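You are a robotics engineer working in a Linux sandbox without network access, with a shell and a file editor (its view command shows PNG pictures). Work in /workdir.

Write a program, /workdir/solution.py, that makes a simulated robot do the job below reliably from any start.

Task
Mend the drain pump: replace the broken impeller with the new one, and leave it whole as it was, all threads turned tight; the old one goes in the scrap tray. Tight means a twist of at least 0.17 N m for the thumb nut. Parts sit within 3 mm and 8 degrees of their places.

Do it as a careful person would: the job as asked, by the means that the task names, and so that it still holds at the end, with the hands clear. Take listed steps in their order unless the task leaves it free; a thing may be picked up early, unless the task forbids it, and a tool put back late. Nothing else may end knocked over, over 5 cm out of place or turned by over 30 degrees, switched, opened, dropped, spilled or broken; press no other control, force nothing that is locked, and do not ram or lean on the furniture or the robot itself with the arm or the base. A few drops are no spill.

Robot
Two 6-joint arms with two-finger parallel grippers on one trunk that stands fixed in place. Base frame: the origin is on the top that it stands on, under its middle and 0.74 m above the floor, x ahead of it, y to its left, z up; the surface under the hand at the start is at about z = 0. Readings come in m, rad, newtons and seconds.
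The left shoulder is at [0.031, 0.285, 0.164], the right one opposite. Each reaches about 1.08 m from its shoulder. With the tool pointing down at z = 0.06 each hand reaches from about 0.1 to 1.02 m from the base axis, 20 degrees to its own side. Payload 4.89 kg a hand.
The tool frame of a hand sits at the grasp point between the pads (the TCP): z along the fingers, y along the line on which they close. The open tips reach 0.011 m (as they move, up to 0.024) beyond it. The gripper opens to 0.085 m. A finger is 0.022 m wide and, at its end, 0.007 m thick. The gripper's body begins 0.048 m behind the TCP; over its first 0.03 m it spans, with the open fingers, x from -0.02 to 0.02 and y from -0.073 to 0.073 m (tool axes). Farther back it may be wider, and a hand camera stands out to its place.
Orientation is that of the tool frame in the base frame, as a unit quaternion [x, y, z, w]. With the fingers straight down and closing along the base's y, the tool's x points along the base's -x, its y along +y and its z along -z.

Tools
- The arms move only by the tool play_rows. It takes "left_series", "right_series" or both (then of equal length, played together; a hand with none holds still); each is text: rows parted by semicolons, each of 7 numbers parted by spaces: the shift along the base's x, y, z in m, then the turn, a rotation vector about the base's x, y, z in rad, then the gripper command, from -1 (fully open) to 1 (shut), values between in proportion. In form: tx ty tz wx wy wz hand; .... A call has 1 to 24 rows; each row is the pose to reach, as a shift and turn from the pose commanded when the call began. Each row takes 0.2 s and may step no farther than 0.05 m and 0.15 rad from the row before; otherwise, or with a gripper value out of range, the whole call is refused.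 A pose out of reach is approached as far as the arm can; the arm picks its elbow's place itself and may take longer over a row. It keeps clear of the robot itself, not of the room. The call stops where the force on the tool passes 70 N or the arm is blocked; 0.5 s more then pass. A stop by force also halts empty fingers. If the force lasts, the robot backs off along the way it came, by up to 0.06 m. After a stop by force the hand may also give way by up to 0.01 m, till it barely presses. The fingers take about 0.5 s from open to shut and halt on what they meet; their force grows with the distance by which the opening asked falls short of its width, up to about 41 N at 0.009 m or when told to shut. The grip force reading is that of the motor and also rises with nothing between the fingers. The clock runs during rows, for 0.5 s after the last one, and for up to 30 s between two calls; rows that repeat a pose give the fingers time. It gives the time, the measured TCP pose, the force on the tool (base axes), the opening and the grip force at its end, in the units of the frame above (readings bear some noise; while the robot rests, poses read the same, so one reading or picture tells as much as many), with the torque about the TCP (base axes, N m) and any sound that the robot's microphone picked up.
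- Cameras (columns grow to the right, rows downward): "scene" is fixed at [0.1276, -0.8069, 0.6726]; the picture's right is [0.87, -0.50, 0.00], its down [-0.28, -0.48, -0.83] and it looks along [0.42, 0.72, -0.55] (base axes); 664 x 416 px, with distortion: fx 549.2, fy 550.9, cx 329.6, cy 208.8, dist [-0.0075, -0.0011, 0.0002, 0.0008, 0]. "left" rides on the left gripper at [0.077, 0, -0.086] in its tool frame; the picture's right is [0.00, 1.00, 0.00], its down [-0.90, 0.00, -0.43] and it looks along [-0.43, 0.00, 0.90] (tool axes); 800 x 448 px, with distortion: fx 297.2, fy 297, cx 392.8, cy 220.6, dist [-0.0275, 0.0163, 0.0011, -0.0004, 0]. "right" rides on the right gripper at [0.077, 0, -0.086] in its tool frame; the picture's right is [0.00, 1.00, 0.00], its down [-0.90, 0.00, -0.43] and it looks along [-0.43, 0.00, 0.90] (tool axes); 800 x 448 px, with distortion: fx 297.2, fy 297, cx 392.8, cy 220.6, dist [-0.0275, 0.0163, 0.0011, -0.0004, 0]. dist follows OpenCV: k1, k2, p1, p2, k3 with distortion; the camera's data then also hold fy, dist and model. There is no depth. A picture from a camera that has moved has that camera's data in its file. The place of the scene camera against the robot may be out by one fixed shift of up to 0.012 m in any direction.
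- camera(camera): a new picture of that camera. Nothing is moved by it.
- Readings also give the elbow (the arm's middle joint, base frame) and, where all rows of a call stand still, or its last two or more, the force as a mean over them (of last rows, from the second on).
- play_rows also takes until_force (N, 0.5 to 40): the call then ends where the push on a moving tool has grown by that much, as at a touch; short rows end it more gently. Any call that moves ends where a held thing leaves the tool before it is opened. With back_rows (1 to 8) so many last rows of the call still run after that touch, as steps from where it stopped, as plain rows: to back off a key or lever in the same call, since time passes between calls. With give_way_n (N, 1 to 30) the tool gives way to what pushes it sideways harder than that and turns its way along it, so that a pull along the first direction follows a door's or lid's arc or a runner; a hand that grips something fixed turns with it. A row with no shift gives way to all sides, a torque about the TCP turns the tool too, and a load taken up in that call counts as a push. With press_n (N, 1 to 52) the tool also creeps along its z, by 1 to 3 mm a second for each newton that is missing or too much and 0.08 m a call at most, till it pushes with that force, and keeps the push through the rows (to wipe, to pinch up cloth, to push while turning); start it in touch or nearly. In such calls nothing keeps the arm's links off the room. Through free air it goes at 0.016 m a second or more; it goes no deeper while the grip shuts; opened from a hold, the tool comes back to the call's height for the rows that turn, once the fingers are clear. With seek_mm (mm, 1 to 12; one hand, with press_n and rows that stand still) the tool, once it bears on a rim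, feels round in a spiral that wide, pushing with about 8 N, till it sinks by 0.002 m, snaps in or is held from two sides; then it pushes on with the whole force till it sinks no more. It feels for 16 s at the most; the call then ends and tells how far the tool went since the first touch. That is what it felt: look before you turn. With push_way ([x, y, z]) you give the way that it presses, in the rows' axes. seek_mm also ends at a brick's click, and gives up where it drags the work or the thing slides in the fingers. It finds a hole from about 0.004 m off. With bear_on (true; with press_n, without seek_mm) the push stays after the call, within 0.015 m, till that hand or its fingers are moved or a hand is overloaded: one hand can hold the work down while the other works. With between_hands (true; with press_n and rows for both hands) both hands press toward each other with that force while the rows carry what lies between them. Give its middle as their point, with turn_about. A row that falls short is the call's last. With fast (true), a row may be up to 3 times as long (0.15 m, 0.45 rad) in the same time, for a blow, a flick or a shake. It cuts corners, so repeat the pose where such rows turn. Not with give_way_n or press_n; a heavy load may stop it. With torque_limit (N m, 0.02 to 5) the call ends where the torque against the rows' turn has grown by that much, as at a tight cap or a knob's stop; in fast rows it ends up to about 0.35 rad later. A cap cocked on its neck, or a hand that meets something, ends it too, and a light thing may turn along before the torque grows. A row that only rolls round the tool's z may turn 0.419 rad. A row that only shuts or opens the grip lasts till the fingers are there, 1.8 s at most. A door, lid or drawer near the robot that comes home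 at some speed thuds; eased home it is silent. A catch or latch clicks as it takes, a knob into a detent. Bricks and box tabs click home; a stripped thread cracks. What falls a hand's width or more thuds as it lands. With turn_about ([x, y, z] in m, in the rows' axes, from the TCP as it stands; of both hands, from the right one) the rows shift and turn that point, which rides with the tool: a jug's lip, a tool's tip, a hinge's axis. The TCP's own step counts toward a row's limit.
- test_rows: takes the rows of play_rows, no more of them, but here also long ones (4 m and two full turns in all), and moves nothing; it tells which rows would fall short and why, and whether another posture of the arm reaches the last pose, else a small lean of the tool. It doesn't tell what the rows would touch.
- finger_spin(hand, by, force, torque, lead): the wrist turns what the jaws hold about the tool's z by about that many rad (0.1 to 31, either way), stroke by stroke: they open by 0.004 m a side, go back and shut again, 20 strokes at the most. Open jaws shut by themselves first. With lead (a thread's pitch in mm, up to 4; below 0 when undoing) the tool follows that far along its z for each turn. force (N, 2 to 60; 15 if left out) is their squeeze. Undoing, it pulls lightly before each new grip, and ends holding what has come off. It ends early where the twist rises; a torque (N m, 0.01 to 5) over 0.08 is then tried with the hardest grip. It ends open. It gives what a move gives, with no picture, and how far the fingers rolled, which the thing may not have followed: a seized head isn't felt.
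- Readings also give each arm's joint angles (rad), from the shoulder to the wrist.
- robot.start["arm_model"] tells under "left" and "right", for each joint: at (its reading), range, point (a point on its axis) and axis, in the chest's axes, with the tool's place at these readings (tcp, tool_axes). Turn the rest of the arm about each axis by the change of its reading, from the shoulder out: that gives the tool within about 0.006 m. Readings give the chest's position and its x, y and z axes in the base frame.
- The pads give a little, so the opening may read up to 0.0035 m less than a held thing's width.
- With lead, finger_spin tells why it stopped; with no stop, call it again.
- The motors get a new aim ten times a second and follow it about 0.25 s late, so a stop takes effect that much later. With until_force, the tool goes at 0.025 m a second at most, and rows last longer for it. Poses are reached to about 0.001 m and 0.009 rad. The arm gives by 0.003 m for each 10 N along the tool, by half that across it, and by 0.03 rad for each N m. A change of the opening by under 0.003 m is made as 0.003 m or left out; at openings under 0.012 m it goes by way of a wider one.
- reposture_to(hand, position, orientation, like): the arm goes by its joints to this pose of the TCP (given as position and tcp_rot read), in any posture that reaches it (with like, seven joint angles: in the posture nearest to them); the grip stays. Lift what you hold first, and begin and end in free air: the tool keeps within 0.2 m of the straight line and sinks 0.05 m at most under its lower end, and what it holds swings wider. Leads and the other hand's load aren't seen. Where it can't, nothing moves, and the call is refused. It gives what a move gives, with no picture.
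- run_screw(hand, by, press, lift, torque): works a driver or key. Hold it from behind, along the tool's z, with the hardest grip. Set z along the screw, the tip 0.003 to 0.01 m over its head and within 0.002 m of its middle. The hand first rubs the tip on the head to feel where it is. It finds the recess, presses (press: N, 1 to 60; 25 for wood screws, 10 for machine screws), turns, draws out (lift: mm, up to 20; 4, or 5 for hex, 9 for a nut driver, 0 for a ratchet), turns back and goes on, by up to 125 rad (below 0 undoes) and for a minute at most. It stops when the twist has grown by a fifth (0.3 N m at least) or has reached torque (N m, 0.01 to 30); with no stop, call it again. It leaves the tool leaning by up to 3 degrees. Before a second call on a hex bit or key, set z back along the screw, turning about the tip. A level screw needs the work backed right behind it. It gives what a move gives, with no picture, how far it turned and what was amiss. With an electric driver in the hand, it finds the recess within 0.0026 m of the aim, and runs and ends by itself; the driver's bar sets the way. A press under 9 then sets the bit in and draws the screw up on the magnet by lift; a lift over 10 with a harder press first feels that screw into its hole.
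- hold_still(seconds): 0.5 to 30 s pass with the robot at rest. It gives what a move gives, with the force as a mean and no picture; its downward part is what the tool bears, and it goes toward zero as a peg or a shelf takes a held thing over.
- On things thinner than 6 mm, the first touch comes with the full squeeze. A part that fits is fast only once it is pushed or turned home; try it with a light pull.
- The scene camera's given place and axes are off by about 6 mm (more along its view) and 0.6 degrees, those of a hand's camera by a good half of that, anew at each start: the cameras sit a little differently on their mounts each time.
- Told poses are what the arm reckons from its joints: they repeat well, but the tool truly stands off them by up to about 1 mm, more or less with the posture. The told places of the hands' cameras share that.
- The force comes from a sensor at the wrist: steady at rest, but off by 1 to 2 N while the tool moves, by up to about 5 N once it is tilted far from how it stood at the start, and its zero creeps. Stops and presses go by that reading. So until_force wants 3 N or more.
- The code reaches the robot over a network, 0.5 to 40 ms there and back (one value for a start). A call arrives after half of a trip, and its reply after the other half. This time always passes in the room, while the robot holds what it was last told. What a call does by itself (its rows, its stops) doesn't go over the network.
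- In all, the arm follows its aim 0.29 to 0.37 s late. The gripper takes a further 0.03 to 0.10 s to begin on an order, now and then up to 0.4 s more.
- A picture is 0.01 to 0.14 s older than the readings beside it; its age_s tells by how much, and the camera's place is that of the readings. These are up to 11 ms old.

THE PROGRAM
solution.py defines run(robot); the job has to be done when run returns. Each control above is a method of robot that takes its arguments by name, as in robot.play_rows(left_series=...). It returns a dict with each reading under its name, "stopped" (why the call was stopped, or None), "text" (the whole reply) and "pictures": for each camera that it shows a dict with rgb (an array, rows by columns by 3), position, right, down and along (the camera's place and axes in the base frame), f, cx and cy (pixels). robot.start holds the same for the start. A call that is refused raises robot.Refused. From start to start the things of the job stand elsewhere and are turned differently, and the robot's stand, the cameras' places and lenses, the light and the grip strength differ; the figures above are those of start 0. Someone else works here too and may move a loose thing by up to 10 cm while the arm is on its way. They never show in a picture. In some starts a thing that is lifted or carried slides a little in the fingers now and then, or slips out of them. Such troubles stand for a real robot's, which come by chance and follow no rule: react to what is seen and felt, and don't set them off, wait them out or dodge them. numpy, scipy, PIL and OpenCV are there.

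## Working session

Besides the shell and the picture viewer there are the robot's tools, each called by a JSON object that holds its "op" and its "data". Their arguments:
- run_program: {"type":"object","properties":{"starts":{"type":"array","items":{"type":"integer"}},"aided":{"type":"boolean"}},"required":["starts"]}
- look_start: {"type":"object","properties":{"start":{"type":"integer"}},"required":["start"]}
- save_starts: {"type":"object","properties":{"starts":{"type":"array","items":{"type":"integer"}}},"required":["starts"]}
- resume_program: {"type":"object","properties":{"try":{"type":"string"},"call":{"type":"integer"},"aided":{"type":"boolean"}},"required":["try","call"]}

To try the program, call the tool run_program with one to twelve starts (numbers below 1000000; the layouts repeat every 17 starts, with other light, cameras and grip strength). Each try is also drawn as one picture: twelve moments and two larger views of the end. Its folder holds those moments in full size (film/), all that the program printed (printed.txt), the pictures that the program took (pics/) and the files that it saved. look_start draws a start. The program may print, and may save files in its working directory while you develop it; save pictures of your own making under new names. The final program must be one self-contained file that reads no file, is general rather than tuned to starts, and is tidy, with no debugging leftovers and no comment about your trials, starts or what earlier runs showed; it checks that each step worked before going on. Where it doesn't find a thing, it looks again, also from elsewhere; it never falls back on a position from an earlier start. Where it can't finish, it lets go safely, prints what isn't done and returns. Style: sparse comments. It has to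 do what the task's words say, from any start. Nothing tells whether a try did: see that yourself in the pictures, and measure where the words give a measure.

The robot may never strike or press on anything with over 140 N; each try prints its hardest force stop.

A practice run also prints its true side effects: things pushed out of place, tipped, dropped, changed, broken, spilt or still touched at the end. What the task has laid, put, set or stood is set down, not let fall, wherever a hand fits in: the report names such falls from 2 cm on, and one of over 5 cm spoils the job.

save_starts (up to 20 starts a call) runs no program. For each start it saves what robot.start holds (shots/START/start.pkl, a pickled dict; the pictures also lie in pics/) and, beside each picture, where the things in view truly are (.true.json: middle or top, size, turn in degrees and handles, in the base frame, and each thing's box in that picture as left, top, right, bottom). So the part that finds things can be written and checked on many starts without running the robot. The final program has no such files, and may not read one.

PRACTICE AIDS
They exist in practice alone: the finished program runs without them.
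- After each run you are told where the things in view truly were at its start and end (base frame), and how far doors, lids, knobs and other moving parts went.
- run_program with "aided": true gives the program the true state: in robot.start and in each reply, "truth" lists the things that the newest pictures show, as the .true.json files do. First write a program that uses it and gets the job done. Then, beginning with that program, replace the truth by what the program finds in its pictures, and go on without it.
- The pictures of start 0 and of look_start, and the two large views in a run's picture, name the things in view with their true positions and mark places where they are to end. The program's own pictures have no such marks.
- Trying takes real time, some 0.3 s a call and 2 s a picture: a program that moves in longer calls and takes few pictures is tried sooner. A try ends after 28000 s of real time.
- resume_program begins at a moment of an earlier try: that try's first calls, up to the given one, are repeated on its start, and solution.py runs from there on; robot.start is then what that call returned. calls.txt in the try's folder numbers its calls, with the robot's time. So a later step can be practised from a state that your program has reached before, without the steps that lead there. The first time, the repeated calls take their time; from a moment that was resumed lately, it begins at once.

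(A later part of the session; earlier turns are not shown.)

```bash
cd /workdir && cat src/g_*.py
```

```text
# ---------------------------------------------------------------- picking up and putting down

class Handling(Bench):
    def surroundings(self, but):
        """The obstacles, and points before and behind the board where the trunk and the leaflet stand."""
        fence = np.mgrid[-0.26:0.17:2j, -0.4:0.4:0.02, 0.1:0.4:0.05].reshape(3, -1).T
        return np.concatenate([self.obstacles(but), self.pump(fence)])

    @staticmethod
    def crowding(aim, opening, points, own=np.zeros((0, 3))):
        distances = distances_from_hand(tool_pose(aim), opening, np.concatenate([points, own]))
        return (3 * np.maximum(1 - distances / (2 * MM), 0).sum() + 0.1 * np.exp(-distances[:len(points)] / 0.005).sum()
                + 100 * max(overreach(aim) - 0.02, 0) + 0.05 * abs(aim[5] - 0.1))

    def possible_grips(self, part):
        """Each as (cost, pinch, aim). Best is a full grip along the part's axis, then one that can set it upright."""
        floor = self.floor(part.pose.p)
        for rank, pinch in enumerate(part.pinches):
            for yaw, pitch in product(pinch.yaws, np.arange(-18, 18) * PI / 18):
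                if not wrist_allows(aim_for(part.pose @ pinch.tool(yaw, pitch))):
                    continue
                cost = 2 * rank + 0.05 * abs(yaw) + 3 * abs(pitch) + 6 * abs(pitch - np.clip(pitch, *LOW_LEAN))
                for shift, depth in product((0, 4.5 * MM, -4.5 * MM, 9 * MM, -9 * MM), (pinch.depth, 3 * MM)):
                    tool = part.pose @ pinch.tool(yaw, pitch, shift, depth)
                    if tool(hand_model(pinch.width).cloud)[:, 2].min() > floor - 0.5 * MM:
                        yield cost + 200 * abs(shift) + (depth < pinch.depth), pinch, aim_for(tool)

    def plan_grip(self, part):
        if part.seated:
            part.pinch = part.pinches[0]
            return aim_for(Pose(part.pose.p, self.pump.R) @ part.pinch.tool(part.pinch.yaws[0]))
        points, own = self.surroundings(part), part.pose(part.cloud)
        best, least = None, np.inf
        for cost, pinch, aim in sorted(self.possible_grips(part), key=lambda grip: grip[0]):
            if cost >= least:
                break
            cost += self.crowding(aim, pinch.opening, points, own)
            for _, missed in part.misses:
                cost += 4 * np.exp(-np.sum(((aim - missed) / np.repeat([0.01, 0.3], 3)) ** 2))
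            if cost < least:
                part.pinch, best, least = pinch, aim, cost
        if best is None:
            raise Stuck(f"the {part.name} lies so that it cannot be gripped")
        return best

    def close_on(self, part, aim):
        """Come in by the aim, look once more and shut the fingers. True if they grip the part."""
        hand, before = self.hand, part.pose
        tool, opening = tool_pose(aim), part.pinch.opening
        back = np.r_[-tool.R[:, 2], 0, 0, 0]
        clear = finger_reach(opening) - tool.inverse()(before(part.cloud))[:, 2].min()
        hover = aim + (clear + 0.012) * back
        self.travel(hover)
        if not hand.move(hover, opening=opening, step=0.01, until_force=10):
            part.lost, part.seated = True, False
        if part.lost or not self.sighted(part):
            return False
        shift, turn = part.pose.p - before.p, wrap(Pose(R=part.pose.R @ before.R.T).yaw, part.period)
        if np.linalg.norm(shift) > 8 * MM or abs(turn) > 0.2 or abs(part.pose.tilt - before.tilt) > 0.1:
            return False
        aim = np.r_[part.pose.p + turn_z(turn) @ (aim[:3] - before.p), aim[3:5], aim[5] + turn]
        hand.catch_up()
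        hand.move(aim + (clear + 0.004) * back)
        hand.tare()
        if hand.feel(aim, 6, 4 * MM) or (hand.aim - aim) @ back < 1.5 * MM:
            hand.set_opening(0)
            if self.grips(part):
                return True
            hand.set_opening(opening)
        hand.move(aim + (clear + 0.012) * back, step=0.01)
        part.lost, part.seated = True, False
        return False

    def grasp(self, part):
        """Shut the fingers on the part, where it is seen to be just before."""
        for _ in range(10):
            if part.lost:
                self.search(part)
            aim, place = self.plan_grip(part), part.pose.p
            with suppress(Again):
                self.look_down_on(place, aim[5])
                if self.sighted(part):
                    aim, place = self.plan_grip(part), part.pose.p
                    if self.close_on(part, aim):
                        return
            part.misses.append((place, aim))
        raise Stuck(f"the {part.name} could not be gripped")

    def hold(self, part):
        """Note how the part, still at rest, lies in the shut fingers."""
        view = self.look()
        pose = fit([view], part.model, part.pose, FLAT, self.blockers(part))
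        part.in_hand, self.held = view.tool.inverse() @ pose, part

    def lift(self, part):
        """Draw the part clear of what it rests on. False if it is held fast."""
        way = 4 * MM + part.lead_in * (self.over_floor(part, part.pose) > 5 * MM)
        free = self.hand.feel(self.hand.aim + way * HIGHER, 6.5, 3 * MM)
        self.check_grip()
        part.seated = part.seated and not free
        return free

    def let_go(self):
        part, self.held = self.held, None
        part.pose = self.hand.tool @ part.in_hand
        self.hand.set_opening(part.pinch.opening)
        self.hand.move(self.hand.aim + 0.03 * HIGHER, step=0.02)

    def follow_slide(self, view):
        """Measure the held part anew if it has slid or turned in the fingers."""
        part, axes = self.held, view.tool.R
        before = view.tool @ part.in_hand

        def fitted(guess, freedom):
            x, z, tilt, turn = guess
            start = before.nudged(np.array([x * MM, 0, z * MM, 0, tilt, 0]), axes) @ Pose(R=turn_z(turn))
            return fit([view], part.model, start, np.array(freedom) * np.repeat([MM, 1], 3), axes=axes)

        choices = [(before, 0), (fitted((0, 0, 0, 0), (0, 0.5, 1.5, 0, 0, 0)), 0.05)]
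        for turn in np.arange(-5, 6) * 0.08 if part.model in (IMPELLER, HOUSING) else [0]:
            turned = fitted((0, 0, 0, turn), (0, 0.5, 1.5, 0, 0, 0.05))
            if abs((before.inverse() @ turned).yaw) > 0.05:
                choices.append((turned, 0.055))
            for slide in ((0, 0, 0), (0, 4, 0), (0, 8, 0), (3, 2, 0), (-3, 2, 0), (0, 2, 0.15), (0, 2, -0.15)):
                pose = fitted((*slide, turn), (2, 0.3, 2, 0.003, 0.05, 0.03))
                choices.append((pose, 0.14 + 0.7 * (before.inverse() @ pose).tilt + 0.1 * abs(turn)))
        pose = best_first((support([view], part.model, pose) - doubt, pose) for pose, doubt in choices)[0][1]
        part.in_hand = view.tool.inverse() @ pose

    def carry(self, aim):
        """Bring the load over the aim, no higher than it takes to clear what stands on the way."""
        part, tops = self.held, np.full((200, 400), self.level + 0.028)

        def cells(points):
            return tuple((points[:, :2] / (5 * MM) + (0, 200)).astype(int).T)

        points = self.obstacles(part)
        np.maximum.at(tops, cells(points), points[:, 2])
        tops = ndimage.maximum_filter(tops, 5) + 0.009
        bulk = np.concatenate([hand_model(part.pinch.width).cloud, part.in_hand(part.cloud)])
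        start, end = self.hand.aim * (1 - HIGHER), aim * (1 - HIGHER)
        way = np.linspace(start, end, row_count(start, end, 0.02) + 1)
        needed = [(tops[cells(points)] - points[:, 2]).max() for points in (tool_pose(stop)(bulk) for stop in way)]
        needed = ndimage.maximum_filter1d(needed, 3)
        way[:, 2] = np.minimum(np.maximum.accumulate(needed), np.maximum.accumulate(needed[::-1])[::-1])
        if abs(way[0, 2] - self.hand.aim[2]) > 1.5 * MM:
            self.go(way[0], step=0.025)
        self.go(*way[1:], step=0.025)

    def aim_to_put(self, part, target):
        """The handiest aim that brings the held part to the target; nuts and impellers may be turned there."""
        turns = np.arange(0, 2 * PI - 0.01, part.period) if part.period < PI else [0]
        aims = [aim_for(Pose(target.p, turn_z(turn) @ target.R) @ part.in_hand.inverse()) for turn in turns]
        return min(aims, key=lambda aim: abs(aim[5] - 0.2))

    def resting(self, part, position, lean, yaw):
        """The aim at which the held part is over the position and it, or else a fingertip, meets the floor."""
        aim = np.r_[0, 0, 0, lean, yaw]
        tool = tool_pose(aim)
        load = tool @ part.in_hand
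        lowest = min(load(part.cloud)[:, 2].min(), tool(hand_model(part.pinch.width).cloud)[:, 2].min() + MM)
        aim[:3] = *(position - load.p)[:2], self.floor(position) - lowest
        return aim

    def free_place(self, part, shunned):
        """An aim that stands the held part as upright as can be on the near half of the board, with room around it."""
        up = DOWN @ part.in_hand.R[:, 2]
        lean = np.clip((np.arcsin(up[1]), -np.arctan2(up[0], up[2])), -MOST_LEAN, MOST_LEAN)
        while lean[1] < LOW_LEAN[0]:
            load = tool_pose(self.resting(part, self.pump.p, lean, 0)) @ part.in_hand
            if self.over_floor(part, load) < MM:
                break
            lean[1] += 0.05
        yaws = [self.aim_to_put(part, self.pump)[5]] if np.abs(lean).max() < 0.2 else (PI / 2, -PI / 2)
        points = self.surroundings(part)
        others = cKDTree(np.concatenate([self.obstacles(part), *shunned])[:, :2])
        places, room = [], 0.036 if part.squarely_held else 0.08
        for x, y, yaw in product((-0.13, -0.11, -0.09, -0.07), np.arange(-0.335, 0.34, 0.015), yaws):
            aim = self.resting(part, self.pump((x, y, 0)), lean, yaw)
            cloud = (tool_pose(aim) @ part.in_hand)(part.cloud)
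            foot = self.pump.inverse()(cloud[cloud[:, 2] < cloud[:, 2].min() + 3 * MM])[:, :2]
            if (foot > BOARD[0] + 0.012).all() and (foot < BOARD[1] - 0.012).all():
                cramped = max(room - others.query(cloud[:, :2])[0].min(), 0)
                places.append((200 * (cramped + overreach(aim)) + 10 * np.hypot(x + 0.12, y - part.aside), aim))
        places.sort(key=lambda place: place[0])
        return min(places[:40], key=lambda place: place[0] + self.crowding(place[1], part.pinch.opening, points))[1]

    def set_down(self, part, aim):
        """Lower the held part to the aim and let go. False if something was in the way."""
        hand = self.hand
        self.go(np.r_[aim[:2], min(hand.aim[2], aim[2] + 0.04), aim[3:]], step=0.02)
        if hand.feel(aim + 0.008 * HIGHER, step=4 * MM):
            hand.feel(aim - 0.006 * HIGHER)
        self.check_grip()
        if hand.aim[2] > aim[2] + 4 * MM:
            self.follow_slide(self.look())
            if hand.aim[2] > self.resting(part, (hand.tool @ part.in_hand).p, aim[3:5], aim[5])[2] + 4 * MM:
                return False
        self.let_go()
        part.misses, part.lost = [], part.pose.tilt > 0.15
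        if not part.lost:
            part.pose = upright(*part.pose.p[:2], self.floor(part.pose.p), part.pose.yaw)
        return True

    def park(self, part):
        shunned = []
        aim = self.free_place(part, shunned)
        for _ in range(8):
            self.carry(aim)
            view = self.look()
            self.note_moves(view)
            self.follow_slide(view)
            before, aim = aim, self.free_place(part, shunned)
            if np.abs((aim - before) * (1 - HIGHER) / np.repeat([8 * MM, 0.2], 3)).max() < 1:
                if self.set_down(part, aim):
                    return
                shunned.append((tool_pose(aim) @ part.in_hand)(part.cloud))
                aim = self.free_place(part, shunned)
        raise Stuck(f"there is no free place for the {part.name}")

    def lay_aside(self, part):
        self.park(part)
        if part.lost:
            raise Again(f"the {part.name} does not stand upright yet")

    def scrap(self, part):
        for _ in range(6):
            if self.tray.lost:
                self.search(self.tray)
            points = self.surroundings(part)
            aim = min((self.resting(part, self.tray.pose.p, (0, 0), yaw) for yaw in np.arange(-3, 6) * PI / 6),
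                      key=lambda aim: self.crowding(aim, part.pinch.opening, points))
            self.carry(aim)
            view, before = self.look(), self.tray.pose.p
            self.follow_slide(view)
            if not self.spot(view, self.tray):
                self.tray.lost = True
            elif (np.linalg.norm(self.tray.pose.p - before) < 0.012
                  and self.set_down(part, self.resting(part, self.tray.pose.p, (0, 0), aim[5]))):
                self.travel(self.hand.aim)
                for thing in (self.tray, part):
                    if not self.sighted(thing):
                        self.search(thing)
                if not self.in_tray(part.pose.p):
                    raise Again("the broken impeller is not in the tray")
                return
        raise Stuck("the broken impeller could not be laid in the tray")

    # ------------------------------------------------------------ seating a part

    def seat_aim(self, part, over):
        seat = self.pump @ part.seat.raised(over)
        if part is self.plate:
            seat.p[:2] += 0.4 * (self.housing.pose.p - seat.p)[:2]
        return self.aim_to_put(part, seat)

    def insert(self, part, over=0.0):
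        """Lower the held part to this height over its seat, and keep hold of it."""
        hand, clear = self.hand, part.lead_in - over + 4 * MM
        for _ in range(3):
            if not part.squarely_held:
                break
            self.carry(self.seat_aim(part, over))
            view = self.look()
            self.follow_slide(view)
            if not self.measure_pump([view]):
                self.find_pump()
                continue
            if not part.squarely_held:
                break
            aim = self.seat_aim(part, over)
            hand.catch_up()
            self.go(np.r_[aim[:2], hand.aim[2], aim[3:]], aim + clear * HIGHER, step=0.015)
            for _ in range(3):
                hand.feel(np.r_[hand.aim[:2], aim[2] - 5 * MM, hand.aim[3:]])
                self.check_grip()
                if hand.aim[2] < aim[2] + 2.5 * MM:
                    return
                hand.press(10, seek_mm=3)
                hand.press(1)
                self.check_grip()
            hand.feel(hand.aim + clear * HIGHER, 12, 3 * MM)
        self.park(part)
        raise Again(f"the {part.name} needs a better grip")

    def leave_seated(self, part, over=0.0):
        self.let_go()
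        self.put_on_seat(part, over)
        self.travel(self.hand.aim)
        views = [self.look()]
        if not (self.measure_pump(views) and self.sits(views, part)):
            part.lost, part.seated = True, False
            self.search(part)
            if not part.seated or part.over_seat > over + 2.5 * MM:
                raise Again(f"the {part.name} does not sit on the pump")

    def is_fast(self, part):
        """Try the gripped part with a light pull, read at rest."""
        for _ in range(7):
            self.hand.move(self.hand.aim + MM * HIGHER)
            if self.hand.push < -3.5:
                return self.grips(part)
        return False
```

View /workdir/runs/046_start163/film.png

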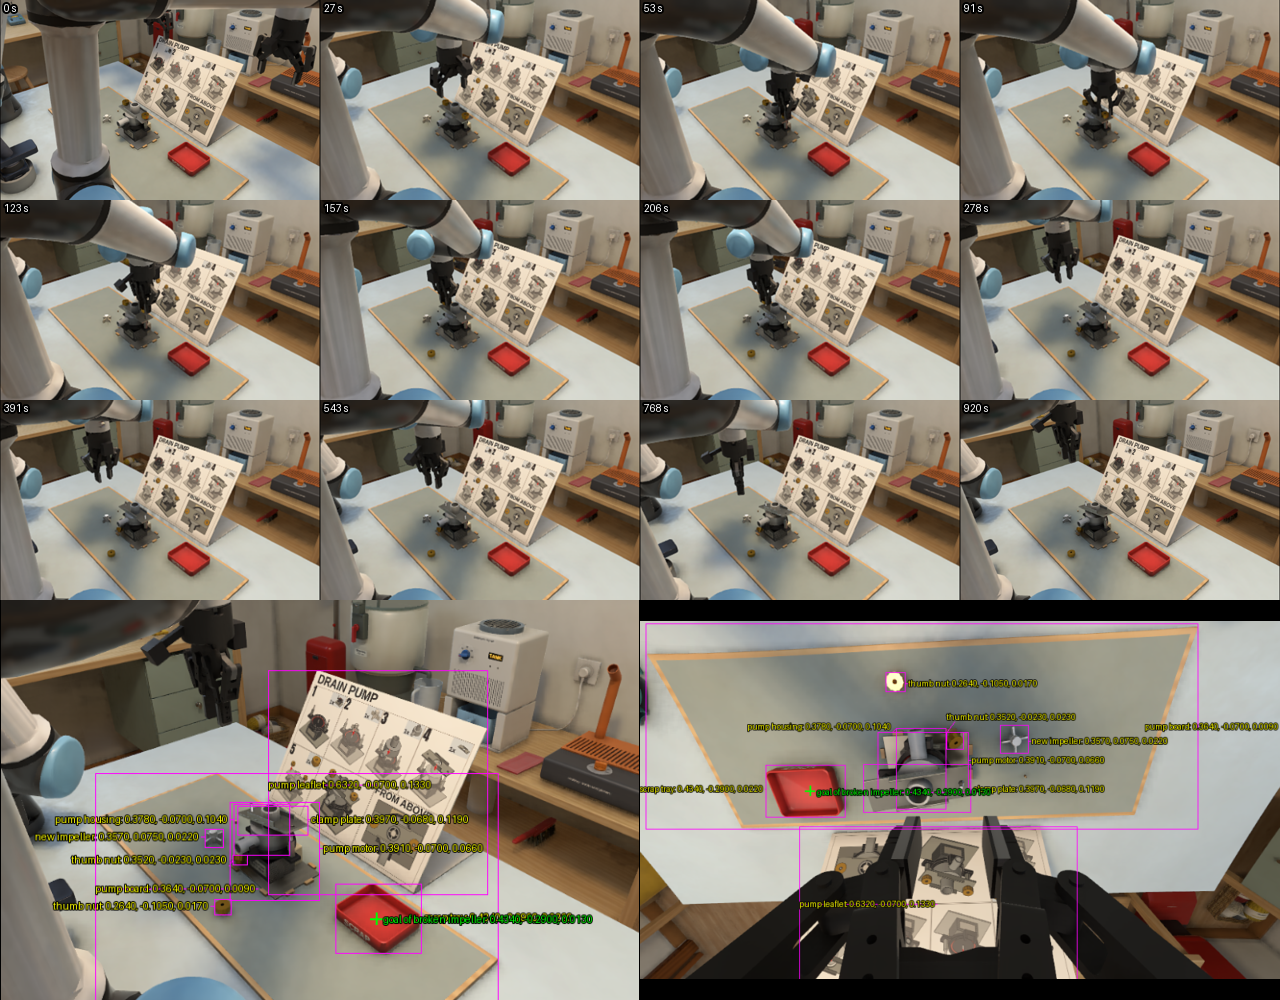

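```bash
cd /workdir && sed -n 120,345p runs/046_start163/calls.txt | cut -c1-200
```

```text
120 327.7 s play_rows
121 329.2 s play_rows
122 331.1 s play_rows
123 334.9 s play_rows
124 335.0 s camera
125 338.3 s play_rows
126 338.3 s camera
127 341.6 s play_rows
128 341.6 s camera
129 343.7 s play_rows
130 343.8 s camera
131 371.1 s play_rows
132 372.1 s play_rows
133 372.2 s camera
134 373.9 s play_rows
135 380.5 s play_rows
136 380.5 s camera
137 381.6 s play_rows
138 383.4 s play_rows
139 384.9 s play_rows
140 386.8 s play_rows
141 390.6 s play_rows
142 390.7 s camera
143 394.0 s play_rows
144 394.0 s camera
145 397.3 s play_rows
146 397.3 s camera
147 399.4 s play_rows
148 399.5 s camera
149 428.2 s play_rows
150 429.3 s play_rows
151 429.3 s camera
152 431.1 s play_rows
153 437.6 s play_rows
154 437.7 s camera
155 438.8 s play_rows
156 440.5 s play_rows
157 441.9 s play_rows
158 443.8 s play_rows
159 447.7 s play_rows
160 447.7 s camera
161 451.0 s play_rows
162 451.1 s camera
163 454.3 s play_rows
164 454.4 s camera
165 456.5 s play_rows
166 456.5 s camera
167 485.6 s play_rows
168 486.7 s play_rows
169 486.7 s camera
170 488.5 s play_rows
171 495.0 s play_rows
172 495.1 s camera
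173 496.2 s play_rows
174 497.8 s play_rows
175 499.1 s play_rows
176 500.9 s play_rows
177 504.8 s play_rows
178 504.9 s camera
179 508.2 s play_rows
180 508.2 s camera
181 511.5 s play_rows
182 511.5 s camera
183 513.6 s play_rows
184 513.7 s camera
185 542.8 s play_rows
186 543.9 s play_rows
187 543.9 s camera
188 545.7 s play_rows
189 552.2 s play_rows
190 552.3 s camera
191 553.4 s play_rows
192 555.1 s play_rows
193 556.6 s play_rows
194 558.5 s play_rows
195 562.3 s play_rows
196 562.4 s camera
197 565.7 s play_rows
198 565.7 s camera
199 569.0 s play_rows
200 569.0 s camera
201 571.1 s play_rows
202 571.2 s camera
203 598.6 s play_rows
204 599.7 s play_rows
205 599.8 s camera
206 602.5 s play_rows
207 606.0 s play_rows
208 607.5 s play_rows
209 612.5 s play_rows
210 613.8 s play_rows
211 613.8 s camera
212 617.1 s play_rows
213 617.1 s camera
214 620.4 s play_rows
215 620.5 s camera
216 622.6 s play_rows
217 622.6 s camera
218 652.8 s play_rows
219 654.3 s play_rows
220 655.4 s play_rows
221 655.4 s camera
222 660.7 s play_rows
223 661.6 s play_rows
224 666.2 s play_rows
225 667.7 s play_rows
226 672.6 s play_rows
227 674.4 s play_rows
228 674.5 s camera
229 677.8 s play_rows
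230 677.8 s camera
231 681.1 s play_rows
232 681.1 s camera
233 683.2 s play_rows
234 683.3 s camera
235 713.2 s play_rows
236 714.3 s play_rows
237 714.3 s camera
238 717.5 s play_rows
239 721.1 s play_rows
240 722.5 s play_rows
241 727.4 s play_rows
242 728.7 s play_rows
243 728.7 s camera
244 732.0 s play_rows
245 732.0 s camera
246 735.4 s play_rows
247 735.4 s camera
248 737.5 s play_rows
249 737.5 s camera
250 767.6 s play_rows
251 770.1 s play_rows
252 770.1 s camera
253 773.4 s play_rows
254 773.5 s camera
255 776.7 s play_rows
256 776.8 s camera
257 778.9 s play_rows
258 778.9 s camera
259 807.6 s play_rows
260 810.1 s play_rows
261 810.1 s camera
262 813.4 s play_rows
263 813.5 s camera
264 816.8 s play_rows
265 816.8 s camera
266 818.9 s play_rows
267 818.9 s camera
268 842.1 s play_rows
269 844.6 s play_rows
270 844.6 s camera
271 847.9 s play_rows
272 848.0 s camera
273 851.2 s play_rows
274 851.3 s camera
275 853.4 s play_rows
276 853.4 s camera
277 883.3 s play_rows
278 885.8 s play_rows
279 885.9 s camera
280 889.2 s play_rows
281 889.2 s camera
282 892.5 s play_rows
283 892.5 s camera
284 894.6 s play_rows
285 894.6 s camera
286 917.5 s play_rows
287 918.6 s play_rows
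288 918.6 s camera
289 920.1 s play_rows
```

```bash
cd /workdir && ls runs/046_start163/pics/*.png | tr '\n' ' ' | sed 's#runs/046_start163/pics/##g'; echo; cat src/d_*.py; cat src/e_*.py
```

```text
000_left.png 000_right.png 000_scene.png 007_right.png 010_right.png 012_right.png 015_right.png 017_right.png 020_right.png 022_right.png 028_right.png 031_right.png 063_right.png 068_right.png 078_right.png 081_right.png 109_right.png 117_right.png 120_right.png 122_right.png 124_right.png 128_right.png 135_right.png 137_right.png 139_right.png 141_right.png 145_right.png 148_right.png 155_right.png 157_right.png 159_right.png 161_right.png 165_right.png 168_right.png 175_right.png 177_right.png 179_right.png 181_right.png 185_right.png 188_right.png 194_right.png 197_right.png 199_right.png 201_right.png 205_right.png 208_right.png 214_right.png 216_right.png 219_right.png 221_right.png 225_right.png 228_right.png 234_right.png 236_right.png 238_right.png 240_right.png 244_right.png 250_right.png 252_right.png 254_right.png 256_right.png 261_right.png 268_right.png 270_right.png 272_right.png 274_right.png 278_right.png 284_right.png 286_right.png 288_right.png 290_right.png 294_right.png 296_right.png 298_right.png 300_right.png 304_right.png 306_right.png 308_right.png 310_right.png 313_right.png 315_right.png 317_right.png 320_right.png 323_right.png 325_right.png 327_right.png 329_right.png 333_right.png 


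# ---------------------------------------------------------------- moving a hand
# An aim is (x, y, z, lean about x, lean about y, yaw); its yaw may run past half a turn.

DOWN = np.diag([-1.0, 1.0, -1.0])
HIGHER = np.array([0, 0, 1.0, 0, 0, 0])


def tool_pose(aim):
    return Pose(aim[:3], turn_z(aim[5]) @ Rotation.from_rotvec([aim[3], aim[4], 0]).as_matrix() @ DOWN)


def aim_for(tool, near_yaw=0.6):
    turn = tool.R @ DOWN
    quat = Rotation.from_matrix(turn).as_quat()
    yaw = near_yaw + wrap(2 * np.arctan2(quat[2], quat[3]) - near_yaw)
    return np.r_[tool.p, Rotation.from_matrix(turn_z(-yaw) @ turn).as_rotvec()[:2], yaw]


def plumb(position, yaw):
    return np.r_[position, 0, 0, yaw]


def row_count(start, end, step):
    change = end - start
    return max(1, int(np.ceil(max(np.linalg.norm(change[:3]) / step, np.linalg.norm(change[3:]) / 0.135))))


class Hand:
    def __init__(self, robot, side):
        self.robot, self.side, self.reply = robot, side, robot.start
        self.opening = self.gap if self.read("finger_force") < 5 else 0.0
        self.catch_up()
        self.tare()

    def read(self, name):
        return np.array(self.reply[f"{self.side}_{name}"], float)

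    @property
    def gap(self):
        return float(self.read("finger_gap"))

    def tare(self):
        """Take the zero of push and twist; the hand has to rest in free air."""
        self.zero = self.read("ft_force")[2], self.read("moment")[2]

    @property
    def push(self):
        """How hard the tool bears down; below zero it pulls up."""
        return self.read("ft_force")[2] - self.zero[0]

    @property
    def twist(self):
        return self.read("moment")[2] - self.zero[1]

    @property
    def tool(self):
        return Pose(self.read("position"), Rotation.from_quat(self.read("tcp_rot")).as_matrix())

    @property
    def middle_yaw(self):
        """The yaw at which the wrist is in the middle of its range."""
        return self.read("joint angles")[0] * (1 if self.side == "right" else -1)

    def measured(self):
        wrist = self.read("joint angles")[6] * (1 if self.side == "right" else -1)
        return aim_for(self.tool, self.middle_yaw - wrist)

    def catch_up(self):
        """Count further moves from where the tool really is."""
        self.aim = self.measured()

    def play(self, steps, **options):
        """Play (aim, opening) steps as one call. True if the last aim was reached."""
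        start, rows = tool_pose(self.aim), []
        for aim, opening in steps:
            turn = Rotation.from_matrix(tool_pose(aim).R @ start.R.T).as_rotvec()
            if abs(turn[2] - (aim[5] - self.aim[5])) > PI:
                turn -= 2 * PI * unit(turn)
            row = (*(aim[:3] - start.p), *turn, np.clip(1 - 2 * opening / 0.085, -1, 1))
            rows.append(" ".join(f"{value:.5f}" for value in row))
        self.reply = self.robot.play_rows(**{f"{self.side}_series": ";".join(rows)}, **options)
        self.aim, self.opening = steps[-1]
        error = np.abs(self.measured() - self.aim)
        give = 0.45 * MM * np.linalg.norm(self.read("ft_force"))
        reached = not self.reply["stopped"] and error[:3].max() < 4 * MM + give and error[3:].max() < 0.1
        if not reached or "press_n" in options:
            self.catch_up()
        return reached

    def move(self, *aims, opening=None, step=0.04, **options):
        opening = self.opening if opening is None else opening
        way = []
        for start, end in zip((self.aim, *aims), aims):
            way += list(np.linspace(start, end, row_count(start, end, step) + 1)[1:])
        steps = [(aim, opening) for aim in (*way, way[-1])]
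        return all(self.play(steps[k:k + 21], **options) for k in range(0, len(steps), 21))

    def feel(self, aim, force=5.0, step=2 * MM):
        """Move slowly until something is touched. True if nothing was."""
        return self.move(aim, step=step, until_force=force)

    def press(self, force, rows=6, **options):
        self.play([(self.aim, self.opening)] * rows, press_n=force, **options)

    def set_opening(self, opening):
        self.play([(self.aim, opening)] * 2)

    def rolling(self, angle, rise, opening):
        count = max(1, int(np.ceil(abs(angle) / 0.41)))
        return [(self.aim + np.array([0, 0, rise, 0, 0, angle]) * k / count, opening) for k in range(1, count + 1)]

    def regrip(self, yaw, opening):
        back = self.rolling(yaw - self.aim[5], 0, opening)
        return self.play([(self.aim, opening)] * 2 + back + [back[-1]] * 2 + [(back[-1][0], 0.0)])


# ---------------------------------------------------------------- the parts

class Stuck(Exception):
    """The job cannot go on."""


    """A part was lost or would not go in, and has to be taken anew."""


def persist(action, tries=12):
    for left in reversed(range(tries)):
        try:
            return action()
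        except Again as trouble:
            if not left:
                raise Stuck(trouble)
            print(f"Trying again: {trouble}.")


def circle(radius, z, at=(0, 0)):
    angle = np.arange(8) * PI / 4
    return np.c_[at[0] + radius * np.cos(angle), at[1] + radius * np.sin(angle), np.full(8, z)] * MM


def lies(*tilts):
    """Upright, and tipped by each (tilt, the sides it may tip to)."""
    return [np.eye(3), *(turn_y(tilt) @ turn_z(side) for tilt, sides in tilts for side in sides)]


class Pinch:
    """A way to grip a part, in mm: the level on its axis, its width there, how far the
    fingertips pass that level, the opening to come in with, and the hand's yaws."""

    def __init__(self, level, width, depth, opening, yaws):
        self.level, self.width, self.depth, self.opening = np.array([level, width, depth, opening]) * MM
        self.yaws = yaws

    def tool(self, yaw, pitch=0.0, shift=0.0, depth=None):
        back = finger_reach(self.width) - (depth or self.depth)
        return tool_pose(np.array([0, 0, self.level, 0, pitch, yaw])) @ Pose((shift, 0, -back))


class Part:
    """Sizes are given in mm. colour: limits of red against blue and against green, compared with the mat;
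    period: the turn after which it looks the same; lead_in: the height over its seat at which it first meets
    the pump; play: how it can shift and turn on its seat; aside: how far left of the pump it is best laid down."""

    def __init__(self, name, model, colour, face, period, lies, pinches=(None,), seat=(0, 0, 0), lead_in=0,
                 play=(0, 0, 0), least_support=0.48, aside=250):
        self.name, self.model, self.colour, self.face, self.period = name, model, colour, face, period
        self.lies, self.pinches, self.least_support, self.cloud = lies, pinches, least_support, model.cloud
        self.seat, self.lead_in, self.aside = Pose(np.array(seat) * MM), lead_in * MM, aside * MM
        self.play = np.array([play[0] * MM, play[0] * MM, play[1] * MM, 0, 0, play[2]])
        self.middle, self.radius = self.cloud.mean(axis=0), np.hypot(*self.cloud[:, :2].T).max()
        self.cell = 1.5 * MM if self.radius < 0.03 else 2 * MM
        self.pose, self.lost, self.seated, self.over_seat = None, True, False, 0.0
        self.pinch, self.in_hand, self.misses = pinches[0], None, []

    def seen_at(self, pose):
        """Take the pose; of those that look the same, the one nearest to the last."""
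        last = pose if self.pose is None else self.pose
        turns = [pose.R @ turn_z(turn) for turn in np.arange(0, 2 * PI - 0.01, self.period)]
        self.pose, self.lost = Pose(pose.p, max(turns, key=lambda turn: np.trace(turn @ last.R.T))), False

    @property
    def squarely_held(self):
        return self.pinch is self.pinches[0] and self.in_hand.tilt > PI - 0.08


GREY = ((-0.35, -0.2), (0.35, 0.25))
BRASS = ((0.5, -0.1), (3.0, 0.6))
BROWN = ((0.35, 0.08), (3.0, 0.7))
RED = ((0.5, 0.55), (4.0, 4.0))
QUARTERS = np.arange(4) * PI / 2


def thumb_nut(side):
    return Part(f"{'left' if side > 0 else 'right'} thumb nut", NUT, BRASS, circle(8, 12), PI / 18,
                lies(*((tilt, [0]) for tilt in (0.4, 0.84, PI / 2, 2.6, PI))),
                [Pinch(11, 24.8, 7.6, 34, np.arange(12) * PI / 6)],
                (0, side * STUD_Y, 100), 14, (0, 1, 0), aside=side * 35)


def clamp_plate():
    return Part("clamp plate", PLATE, GREY, circle(8, 4, (0, 38)), PI,
                lies((0.2, QUARTERS[:2]), (0.45, QUARTERS[:2]), (0.8, QUARTERS[:2]), (PI, [0])),
                [Pinch(7, 47.9, 4.5, 60, (PI / 2, -PI / 2))], (0, 0, 96), 33, (1, 1, 0.02), aside=160)


def housing():
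    return Part("housing", HOUSING, GREY, circle(26, 28), 2 * PI,
                lies((0.3, QUARTERS), (0.7, QUARTERS), (PI / 2, range(-2, 3)), (2.13, (-2, 2)), (PI, [0])),
                [Pinch(52, 32, 10.5, 48, np.roll(np.arange(-5, 11) * PI / 12, -5)),
                 Pinch(20, 72, 6, 85, np.arange(-11, 13) * PI / 12)],
                (0, 0, 62), 12, (1, 0.3, 0.03), 0.5, aside=-150)


def impeller(name, colour, least_support):
    return Part(name, IMPELLER, colour, circle(4, 20), PI / 2,
                lies((0.4, (0, PI / 4)), (1.0, [PI / 4]), (PI / 2, [PI / 4]), (2.2, [PI / 4]), (PI, [0])),
                [Pinch(21, 14.8, 4.5, 26, PI / 2 + np.arange(8) * PI / 4), Pinch(7, 42, 5, 54, QUARTERS)],
                (0, 0, 64), 13, (0, 0, 0.2), least_support)


BOARD_HEIGHT = 0.009
BOARD = np.array([[-0.18, -0.39], [0.12, 0.39]])  # from the pump's axis
TRAY_FLOOR = 4 * MM
LOOK_HEIGHT = 0.2
MOST_LEAN = np.array([0.45, 0.97])
LOW_LEAN = (-0.62, 0.97)  # about y, next to the floor, where the camera is in the way
SHOULDER = (0.031, -0.285)
ARM_BASES = (((0.06, -0.42), 0.28), ((0.06, 0.42), 0.33))  # and how near the right hand can work to each
FLAT = np.array([3 * MM, 3 * MM, 0, 0, 0, 0.05])
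LOOSE = np.array([4 * MM, 4 * MM, 3 * MM, 0.2, 0.2, 0.3])
MOUNT_ERROR = np.repeat([4 * MM, 0.007], 3)

HELPER_OPENING = 0.06
SNAP = 3.5 * MM  # the impeller slides onto the shaft to about here, then has to be pressed
PITCH = 1 * MM
THREAD = 6.1 * MM
STROKE = 2.62  # half the wrist's swing
TIGHT = 0.3


def within_reach(place):
    for base, near in ARM_BASES:
        place = base + unit(place - base) * max(near, np.linalg.norm(place - base))
    return place


def overreach(aim):
    wrist = tool_pose(aim)((0, 0, -0.22))[:2]
    return np.linalg.norm(within_reach(wrist) - wrist)


def wrist_allows(aim):
    x, y = aim[:2] - SHOULDER
    return abs(aim[5] - np.arctan2(y, x)) < 2.4 and (np.abs(aim[3:5]) <= MOST_LEAN).all()
```

```bash
cd /workdir && cat src/f_*.py
```

```text
# ---------------------------------------------------------------- finding things

class Bench:
    """The hands and what is known about the things on the board."""

    def __init__(self, robot):
        self.robot = robot
        self.hand, self.helper = Hand(robot, "right"), Hand(robot, "left")
        self.nuts, self.plate, self.housing = [thumb_nut(side) for side in SIDES], clamp_plate(), housing()
        self.old, self.new = impeller("broken impeller", BROWN, 0.45), impeller("new impeller", GREY, 0.48)
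        self.tray = Part("scrap tray", TRAY, RED, circle(28, 4), PI, lies(), least_support=0.35)
        self.cover = [self.housing, self.plate, *self.nuts]
        self.parts = [*self.cover, self.old, self.new, self.tray]
        self.mount, self.mat_tint, self.pump, self.held = Pose(), np.zeros(2), None, None

    @property
    def level(self):
        return BOARD_HEIGHT if self.pump is None else self.pump.p[2]

    def look(self):
        picture = self.robot.camera(camera="right")["pictures"]["right"]
        return View(picture, self.hand.tool, self.hand.gap, self.mount)

    def standing(self, but=None):
        return [p for p in self.parts if not p.lost and p is not but and p is not self.held]

    def hand_blockers(self):
        held = [(self.held.model, self.hand.tool @ self.held.in_hand)] if self.held else []
        return [(hand_model(self.helper.gap), self.helper.tool), *held]

    def blockers(self, but):
        others = [(p.model, p.pose) for p in self.standing(but) if p is not self.tray]
        return [(MOTOR, self.pump), *others, *self.hand_blockers()]

    def obstacles(self, but):
        return np.concatenate([self.pump(MOTOR.cloud), *(p.pose(p.cloud) for p in self.standing(but))])

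    def in_tray(self, position):
        return not self.tray.lost and (np.abs(self.tray.pose.inverse()(position)[:2]) < (0.052, 0.042)).all()

    def floor(self, position):
        offset = self.pump.inverse()(position)[:2]
        on_board = (np.clip(offset, *BOARD) == offset).all()
        return self.level + TRAY_FLOOR * self.in_tray(position) - BOARD_HEIGHT * (not on_board)

    def over_floor(self, part, pose):
        return pose(part.cloud)[:, 2].min() - (self.level if part is self.tray else self.floor(pose.p))

    def put_on_seat(self, part, over=0.0):
        seat = self.pump @ part.seat.raised(over)
        if part.model is IMPELLER and part.pose is not None:
            seat.R = turn_z(part.pose.yaw)
        part.pose, part.lost, part.seated, part.over_seat = seat, False, True, over

    def go(self, *aims, **options):
        reached = self.hand.move(*aims, **options)
        self.check_grip()
        if not reached:
            raise Again("the hand did not get there")

    def travel(self, aim, height=LOOK_HEIGHT):
        """Rise, cross over and stop above the aim."""
        here, there = self.hand.aim.copy(), aim.copy()
        there[2] = self.level + height
        here[2] = max(here[2], there[2])
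        for stop in (here, np.r_[there[:2], here[2], there[3:]], there):
            if np.abs(stop - self.hand.aim).max() > 1.5 * MM:
                self.go(stop)

    def look_down_on(self, position, yaw, height=LOOK_HEIGHT):
        place = np.clip(position[:2], (0.24, -0.5), (self.pump.p[0] + 0.09, 0.3))
        self.travel(plumb((*within_reach(place), 0), yaw), height)

    def grips(self, part):
        return abs(self.hand.gap - part.pinch.width) < 3 * MM

    def check_grip(self):
        part, hand = self.held, self.hand
        if part and hand.gap < part.pinch.width - 4 * MM:
            part.pose, part.lost, part.seated = hand.tool @ part.in_hand, True, False
            self.held = None
            hand.set_opening(0)
            if hand.gap > 2 * MM:  # the fingers have shut on something else, such as the spout or a stud
                hand.feel(hand.aim * (1 - HIGHER), step=3 * MM)
                hand.set_opening(part.pinch.opening)
            raise Again(f"the {part.name} slipped from the fingers")

    # ------------------------------------------------------------ the pump

    def whole_pump(self):
        return Group((MOTOR, Pose()), *((p.model, p.seat.raised(p.over_seat)) for p in self.cover if p.seated))

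    def match_pump(self, view, centre, span):
        whole, blockers = self.whole_pump(), self.hand_blockers()
        centre, freedom = np.r_[centre[:2], self.level], FLAT + span[2] * HIGHER
        poses = [fit([view], whole, pose, freedom, blockers) for pose in matches(
            [view], whole, 2 * PI, lies(), centre - span, centre + span, blockers, cell=2.5 * MM)]
        return best_first((support([view], whole, pose, blockers), pose) for pose in poses)[0]

    def find_pump(self):
        for x, y in ((0.36, -0.05), (0.36, -0.3), (0.36, 0.2), (0.3, -0.15), (0.45, -0.15)):
            self.travel(plumb((x, y, 0), 0), 0.3)
            view = self.look()
            borne, pose = self.match_pump(view, (x, y), (0.18, 0.35, 0))
            if borne > 0.33:
                self.pump = pose
                for part in self.parts:
                    if part.seated:
                        self.put_on_seat(part, part.over_seat)
                mat = pose(np.mgrid[-0.16:0.1:12j, -0.36:0.36:25j, 0:0:1j].reshape(3, -1).T)
                self.mat_tint = view.tint(mat[view.shows(mat, self.hand_blockers())])
                return view
        raise Stuck("the pump was not found")

    def fit_mount(self, views):
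        """Fit the camera's mount and the whole pump to views from all sides. True if they all agree."""
        whole, blockers = self.whole_pump(), self.hand_blockers()
        points, freedom = whole.cloud[::40], FLAT + 2 * MM * HIGHER
        seen = [view.project(self.match_pump(view, self.pump.p, (0.025, 0.025, 0.011))[1](points)) for view in views]

        def state(numbers):
            return self.mount.nudged(numbers[:6] * MOUNT_ERROR), self.pump.nudged(numbers[6:] * freedom)

        def misfit(numbers):
            mount, pump = state(numbers)
            return np.concatenate([numbers, *((view.project(pump(points), view.told @ mount) - pixels).ravel()
                                              for view, pixels in zip(views, seen))])

        def arrange(numbers):
            mount, pump = state(numbers)
            return [view.told @ mount for view in views], [(whole, pump)]

        rough = least_squares(misfit, np.zeros(12), loss="cauchy", f_scale=2).x
        self.mount, self.pump = state(adjust(views, arrange, rough, blockers, (4, 3, 3, 2, 2, 1.5, 1.5)))
        for view in views:
            view.camera = view.told @ self.mount
        return min(support([view], whole, self.pump, blockers) for view in views) > 0.35

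    def calibrate(self):
        """Learn how the camera really sits on the hand. Gives a view of the whole board."""
        self.mount, self.pump = Pose(), None
        views = [self.find_pump()]
        x, y, z = self.pump.p
        for aim in (plumb((x, y, z + 0.19), -PI / 2), (x + 0.03, y, z + 0.2, 0, 0.45, 0),
                    (x - 0.04, y, z + 0.175, 0, -0.5, 0), *(plumb((x, y, z + 0.19), yaw) for yaw in QUARTERS[:3])):
            self.go(np.array(aim))
            views.append(self.look())
        if not self.fit_mount(views):
            raise Again("the pump does not look as expected")
        for part in self.cover:
            self.put_on_seat(part)
        return views[0]

    def measure_pump(self, views):
        """Fit the pump with all that sits on it. True if the pictures bear it out."""
        seated, blockers = [p for p in self.standing() if p.seated], self.hand_blockers()
        for part in seated:
            self.put_on_seat(part, part.over_seat)
        offsets = [self.pump.inverse() @ p.pose for p in seated]
        freedom = np.array([FLAT, *(p.play for p in seated)])
        free = freedom > 0

        def arrange(numbers):
            changes = freedom.copy()
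            changes[free] *= numbers
            pump = self.pump.nudged(changes[0])
            poses = [pump @ offset.nudged(change) for offset, change in zip(offsets, changes[1:])]
            return [view.camera for view in views], [(MOTOR, pump), *zip((p.model for p in seated), poses)]

        bodies = arrange(adjust(views, arrange, np.zeros(free.sum()), blockers, (5, 3, 2, 2, 1.5)))[1]
        pump = bodies[0][1]
        if support(views, Group(*((model, pump.inverse() @ pose) for model, pose in bodies)), pump, blockers) < 0.45:
            return False
        self.pump = pump
        for part, (_, pose) in zip(seated, bodies[1:]):
            part.pose = pose
        return True

    def sits(self, views, part):
        return support(views, part.model, part.pose, self.blockers(part)) > part.least_support - 0.1

    # ------------------------------------------------------------ loose things

    def could_be(self, views, part, pose):
        """Whether the thing there has the part's colour, which a glint may hide in some views, and is no other."""
        tints = [view.tint(pose(part.face)) - self.mat_tint for view in views]
        middle, twins = pose(part.middle), [p for p in self.standing(part) if p.model is part.model]
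        return (np.mean([(tint > part.colour[0]).all() and (tint < part.colour[1]).all() for tint in tints]) >= 0.5
                and all(np.linalg.norm(middle - twin.pose(twin.middle)) > 0.014 for twin in twins)
                and not MOTOR.contains(self.pump.inverse()(middle)))

    def floor_matches(self, views, part, lies, centre, span, count, depth=0.0):
        low, high = np.r_[centre[:2] - span, self.level - depth], np.r_[centre[:2] + span, self.level + 0.1 * MM]
        poses = matches(views, part.model, part.period, lies, low, high, self.blockers(part), count, part.cell)
        return [pose.raised(-self.over_floor(part, pose)) for pose in poses]

    def spot(self, view, part, centre=None, span=(0.12, 0.12)):
        """Look for a loose part at its last place, or upright somewhere around. True if it is there."""
        blockers, poses = self.blockers(part), []
        if part.lost or part.pose.tilt < 0.01:
            poses = self.floor_matches([view], part, lies(), part.pose.p if centre is None else centre, span, 6)
            poses = [fit([view], part.model, pose, FLAT, blockers) for pose in poses]
            poses = [pose for pose in poses if self.could_be([view], part, pose)]
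        if not part.lost:
            poses.append(fit([view], part.model, part.pose, FLAT, blockers))
        supports = [support([view], part.model, pose, blockers) for pose in poses]
        if max(supports, default=0) < part.least_support:
            return False
        part.seen_at(poses[np.argmax(supports)])
        return True

    def sighted(self, part):
        """Take a picture and measure the part in it; without it there, it counts as lost."""
        view = self.look()
        if not (self.measure_pump([view]) if part.seated else self.spot(view, part)):
            part.lost, part.seated = True, False
        return not part.lost

    def note_moves(self, view):
        """Follow the loose things that should be in this picture."""
        for part in self.standing():
            blockers = self.blockers(part)
            if (not part.seated and view.shows(part.pose(part.face), blockers).all()
                    and support([view], part.model, part.pose, blockers) < part.least_support):
                self.spot(view, part)

    def views_around(self, centre):
        views = []
        for yaw in (-PI / 2, 0, PI / 2, 2.3):
            self.look_down_on(centre - 0.06 * turn_z(yaw)[:, 0], yaw, 0.22)
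            views.append(self.look())
        return views

    def rated(self, views, part, start, tilting=False):
        """Fit the part from this start. Gives how well that is borne out, and the pose."""
        blockers, aloft = self.blockers(part), self.over_floor(part, start) > MM
        pose = fit(views, part.model, start, LOOSE * (1, 1, aloft or tilting, tilting, tilting, 1), blockers)
        height = self.over_floor(part, pose)
        if height < -2.5 * MM or not self.could_be(views, part, pose):
            return 0.0, pose
        misses = sum(np.linalg.norm(pose.p - place) < 5 * MM for place, _ in part.misses)
        merit = support(views, part.model, pose, blockers) - 0.07 * tilting - 0.03 * misses
        return merit, pose.raised(-height * (height < 2.5 * MM))

    def hunt(self, views, part, centre, span):
        """The best rated pose of a part that may lie in any way, on the floor or on the pump."""
        on_floor, on_pump = self.floor_matches(views, part, part.lies, centre, span, 3, BOARD_HEIGHT), []
        low = np.maximum(self.pump.p + (-0.075, -0.085, 0.003), np.r_[centre[:2] - span, 0])
        high = np.minimum(self.pump.p + (0.06, 0.085, 0.13), np.r_[centre[:2] + span, 1])
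        if part is not self.tray and (low < high).all():
            on_pump = matches(views, part.model, part.period, part.lies, low, high, self.blockers(part), 2, part.cell)
        found, leads = [], []
        for starts, count in ((on_floor, 2), (on_pump, 3)):
            ratings = best_first(self.rated(views, part, start) for start in starts)
            found += ratings
            for _, pose in ratings:
                apart = all(np.linalg.norm(pose(part.middle) - lead(part.middle)) > 0.02 for lead in leads)
                if apart and len(leads) < count:
                    leads.append(pose)
        if part.radius < 0.03:  # small parts show too few edges to tell their lie at once
            for lead, lie, yaw in product(leads, part.lies, np.arange(16) * PI / 8):
                start = Pose(lead(part.middle) - turn_z(yaw) @ lie @ part.middle, turn_z(yaw) @ lie)
                start = start.raised(self.over_floor(part, lead) - self.over_floor(part, start))
                found.append(self.rated(views, part, start))
        found = best_first(found)[:6]
        return best_first(found + [self.rated(views, part, pose, tilting=True) for _, pose in found])[0]

    def note_found(self, part, pose):
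        part.seen_at(pose)
        offset = (self.pump @ part.seat).inverse() @ pose
        aligned = part.model is IMPELLER or abs(wrap(offset.yaw, part.period)) < 0.1
        if (part is not self.tray and aligned and pose.tilt < 0.05
                and np.hypot(*offset.p[:2]) < 2.5 * MM and -3 * MM < offset.p[2] < 8 * MM):
            self.put_on_seat(part, max(offset.p[2], 0))

    def search(self, part):
        """Look for a lost part around its last place, then all over the board and beside it."""
        places = [self.pump((x, y, 0)) for y in (0, -0.25, 0.25, -0.4, 0.4) for x in (-0.13, 0.05)]
        found = []
        for centre in [part.pose.p] * (part.pose is not None) + places:
            views = self.views_around(centre)
            if np.abs(centre - self.pump.p)[:2].max() < 0.12 and not self.measure_pump(views):
                self.find_pump()
            merit, pose = self.hunt(views, part, centre, 0.15)
            if merit > part.least_support - 0.1 and np.abs(pose.p - centre)[:2].max() > 0.06:
                merit, pose = self.hunt(self.views_around(pose.p), part, pose.p, 0.04)
            found.append((merit, pose))
            if merit > part.least_support + 0.03:
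                break
        merit, pose = best_first(found)[0]
        if merit < part.least_support - 0.06:
            raise Stuck(f"the {part.name} was not found")
        self.note_found(part, pose)
```

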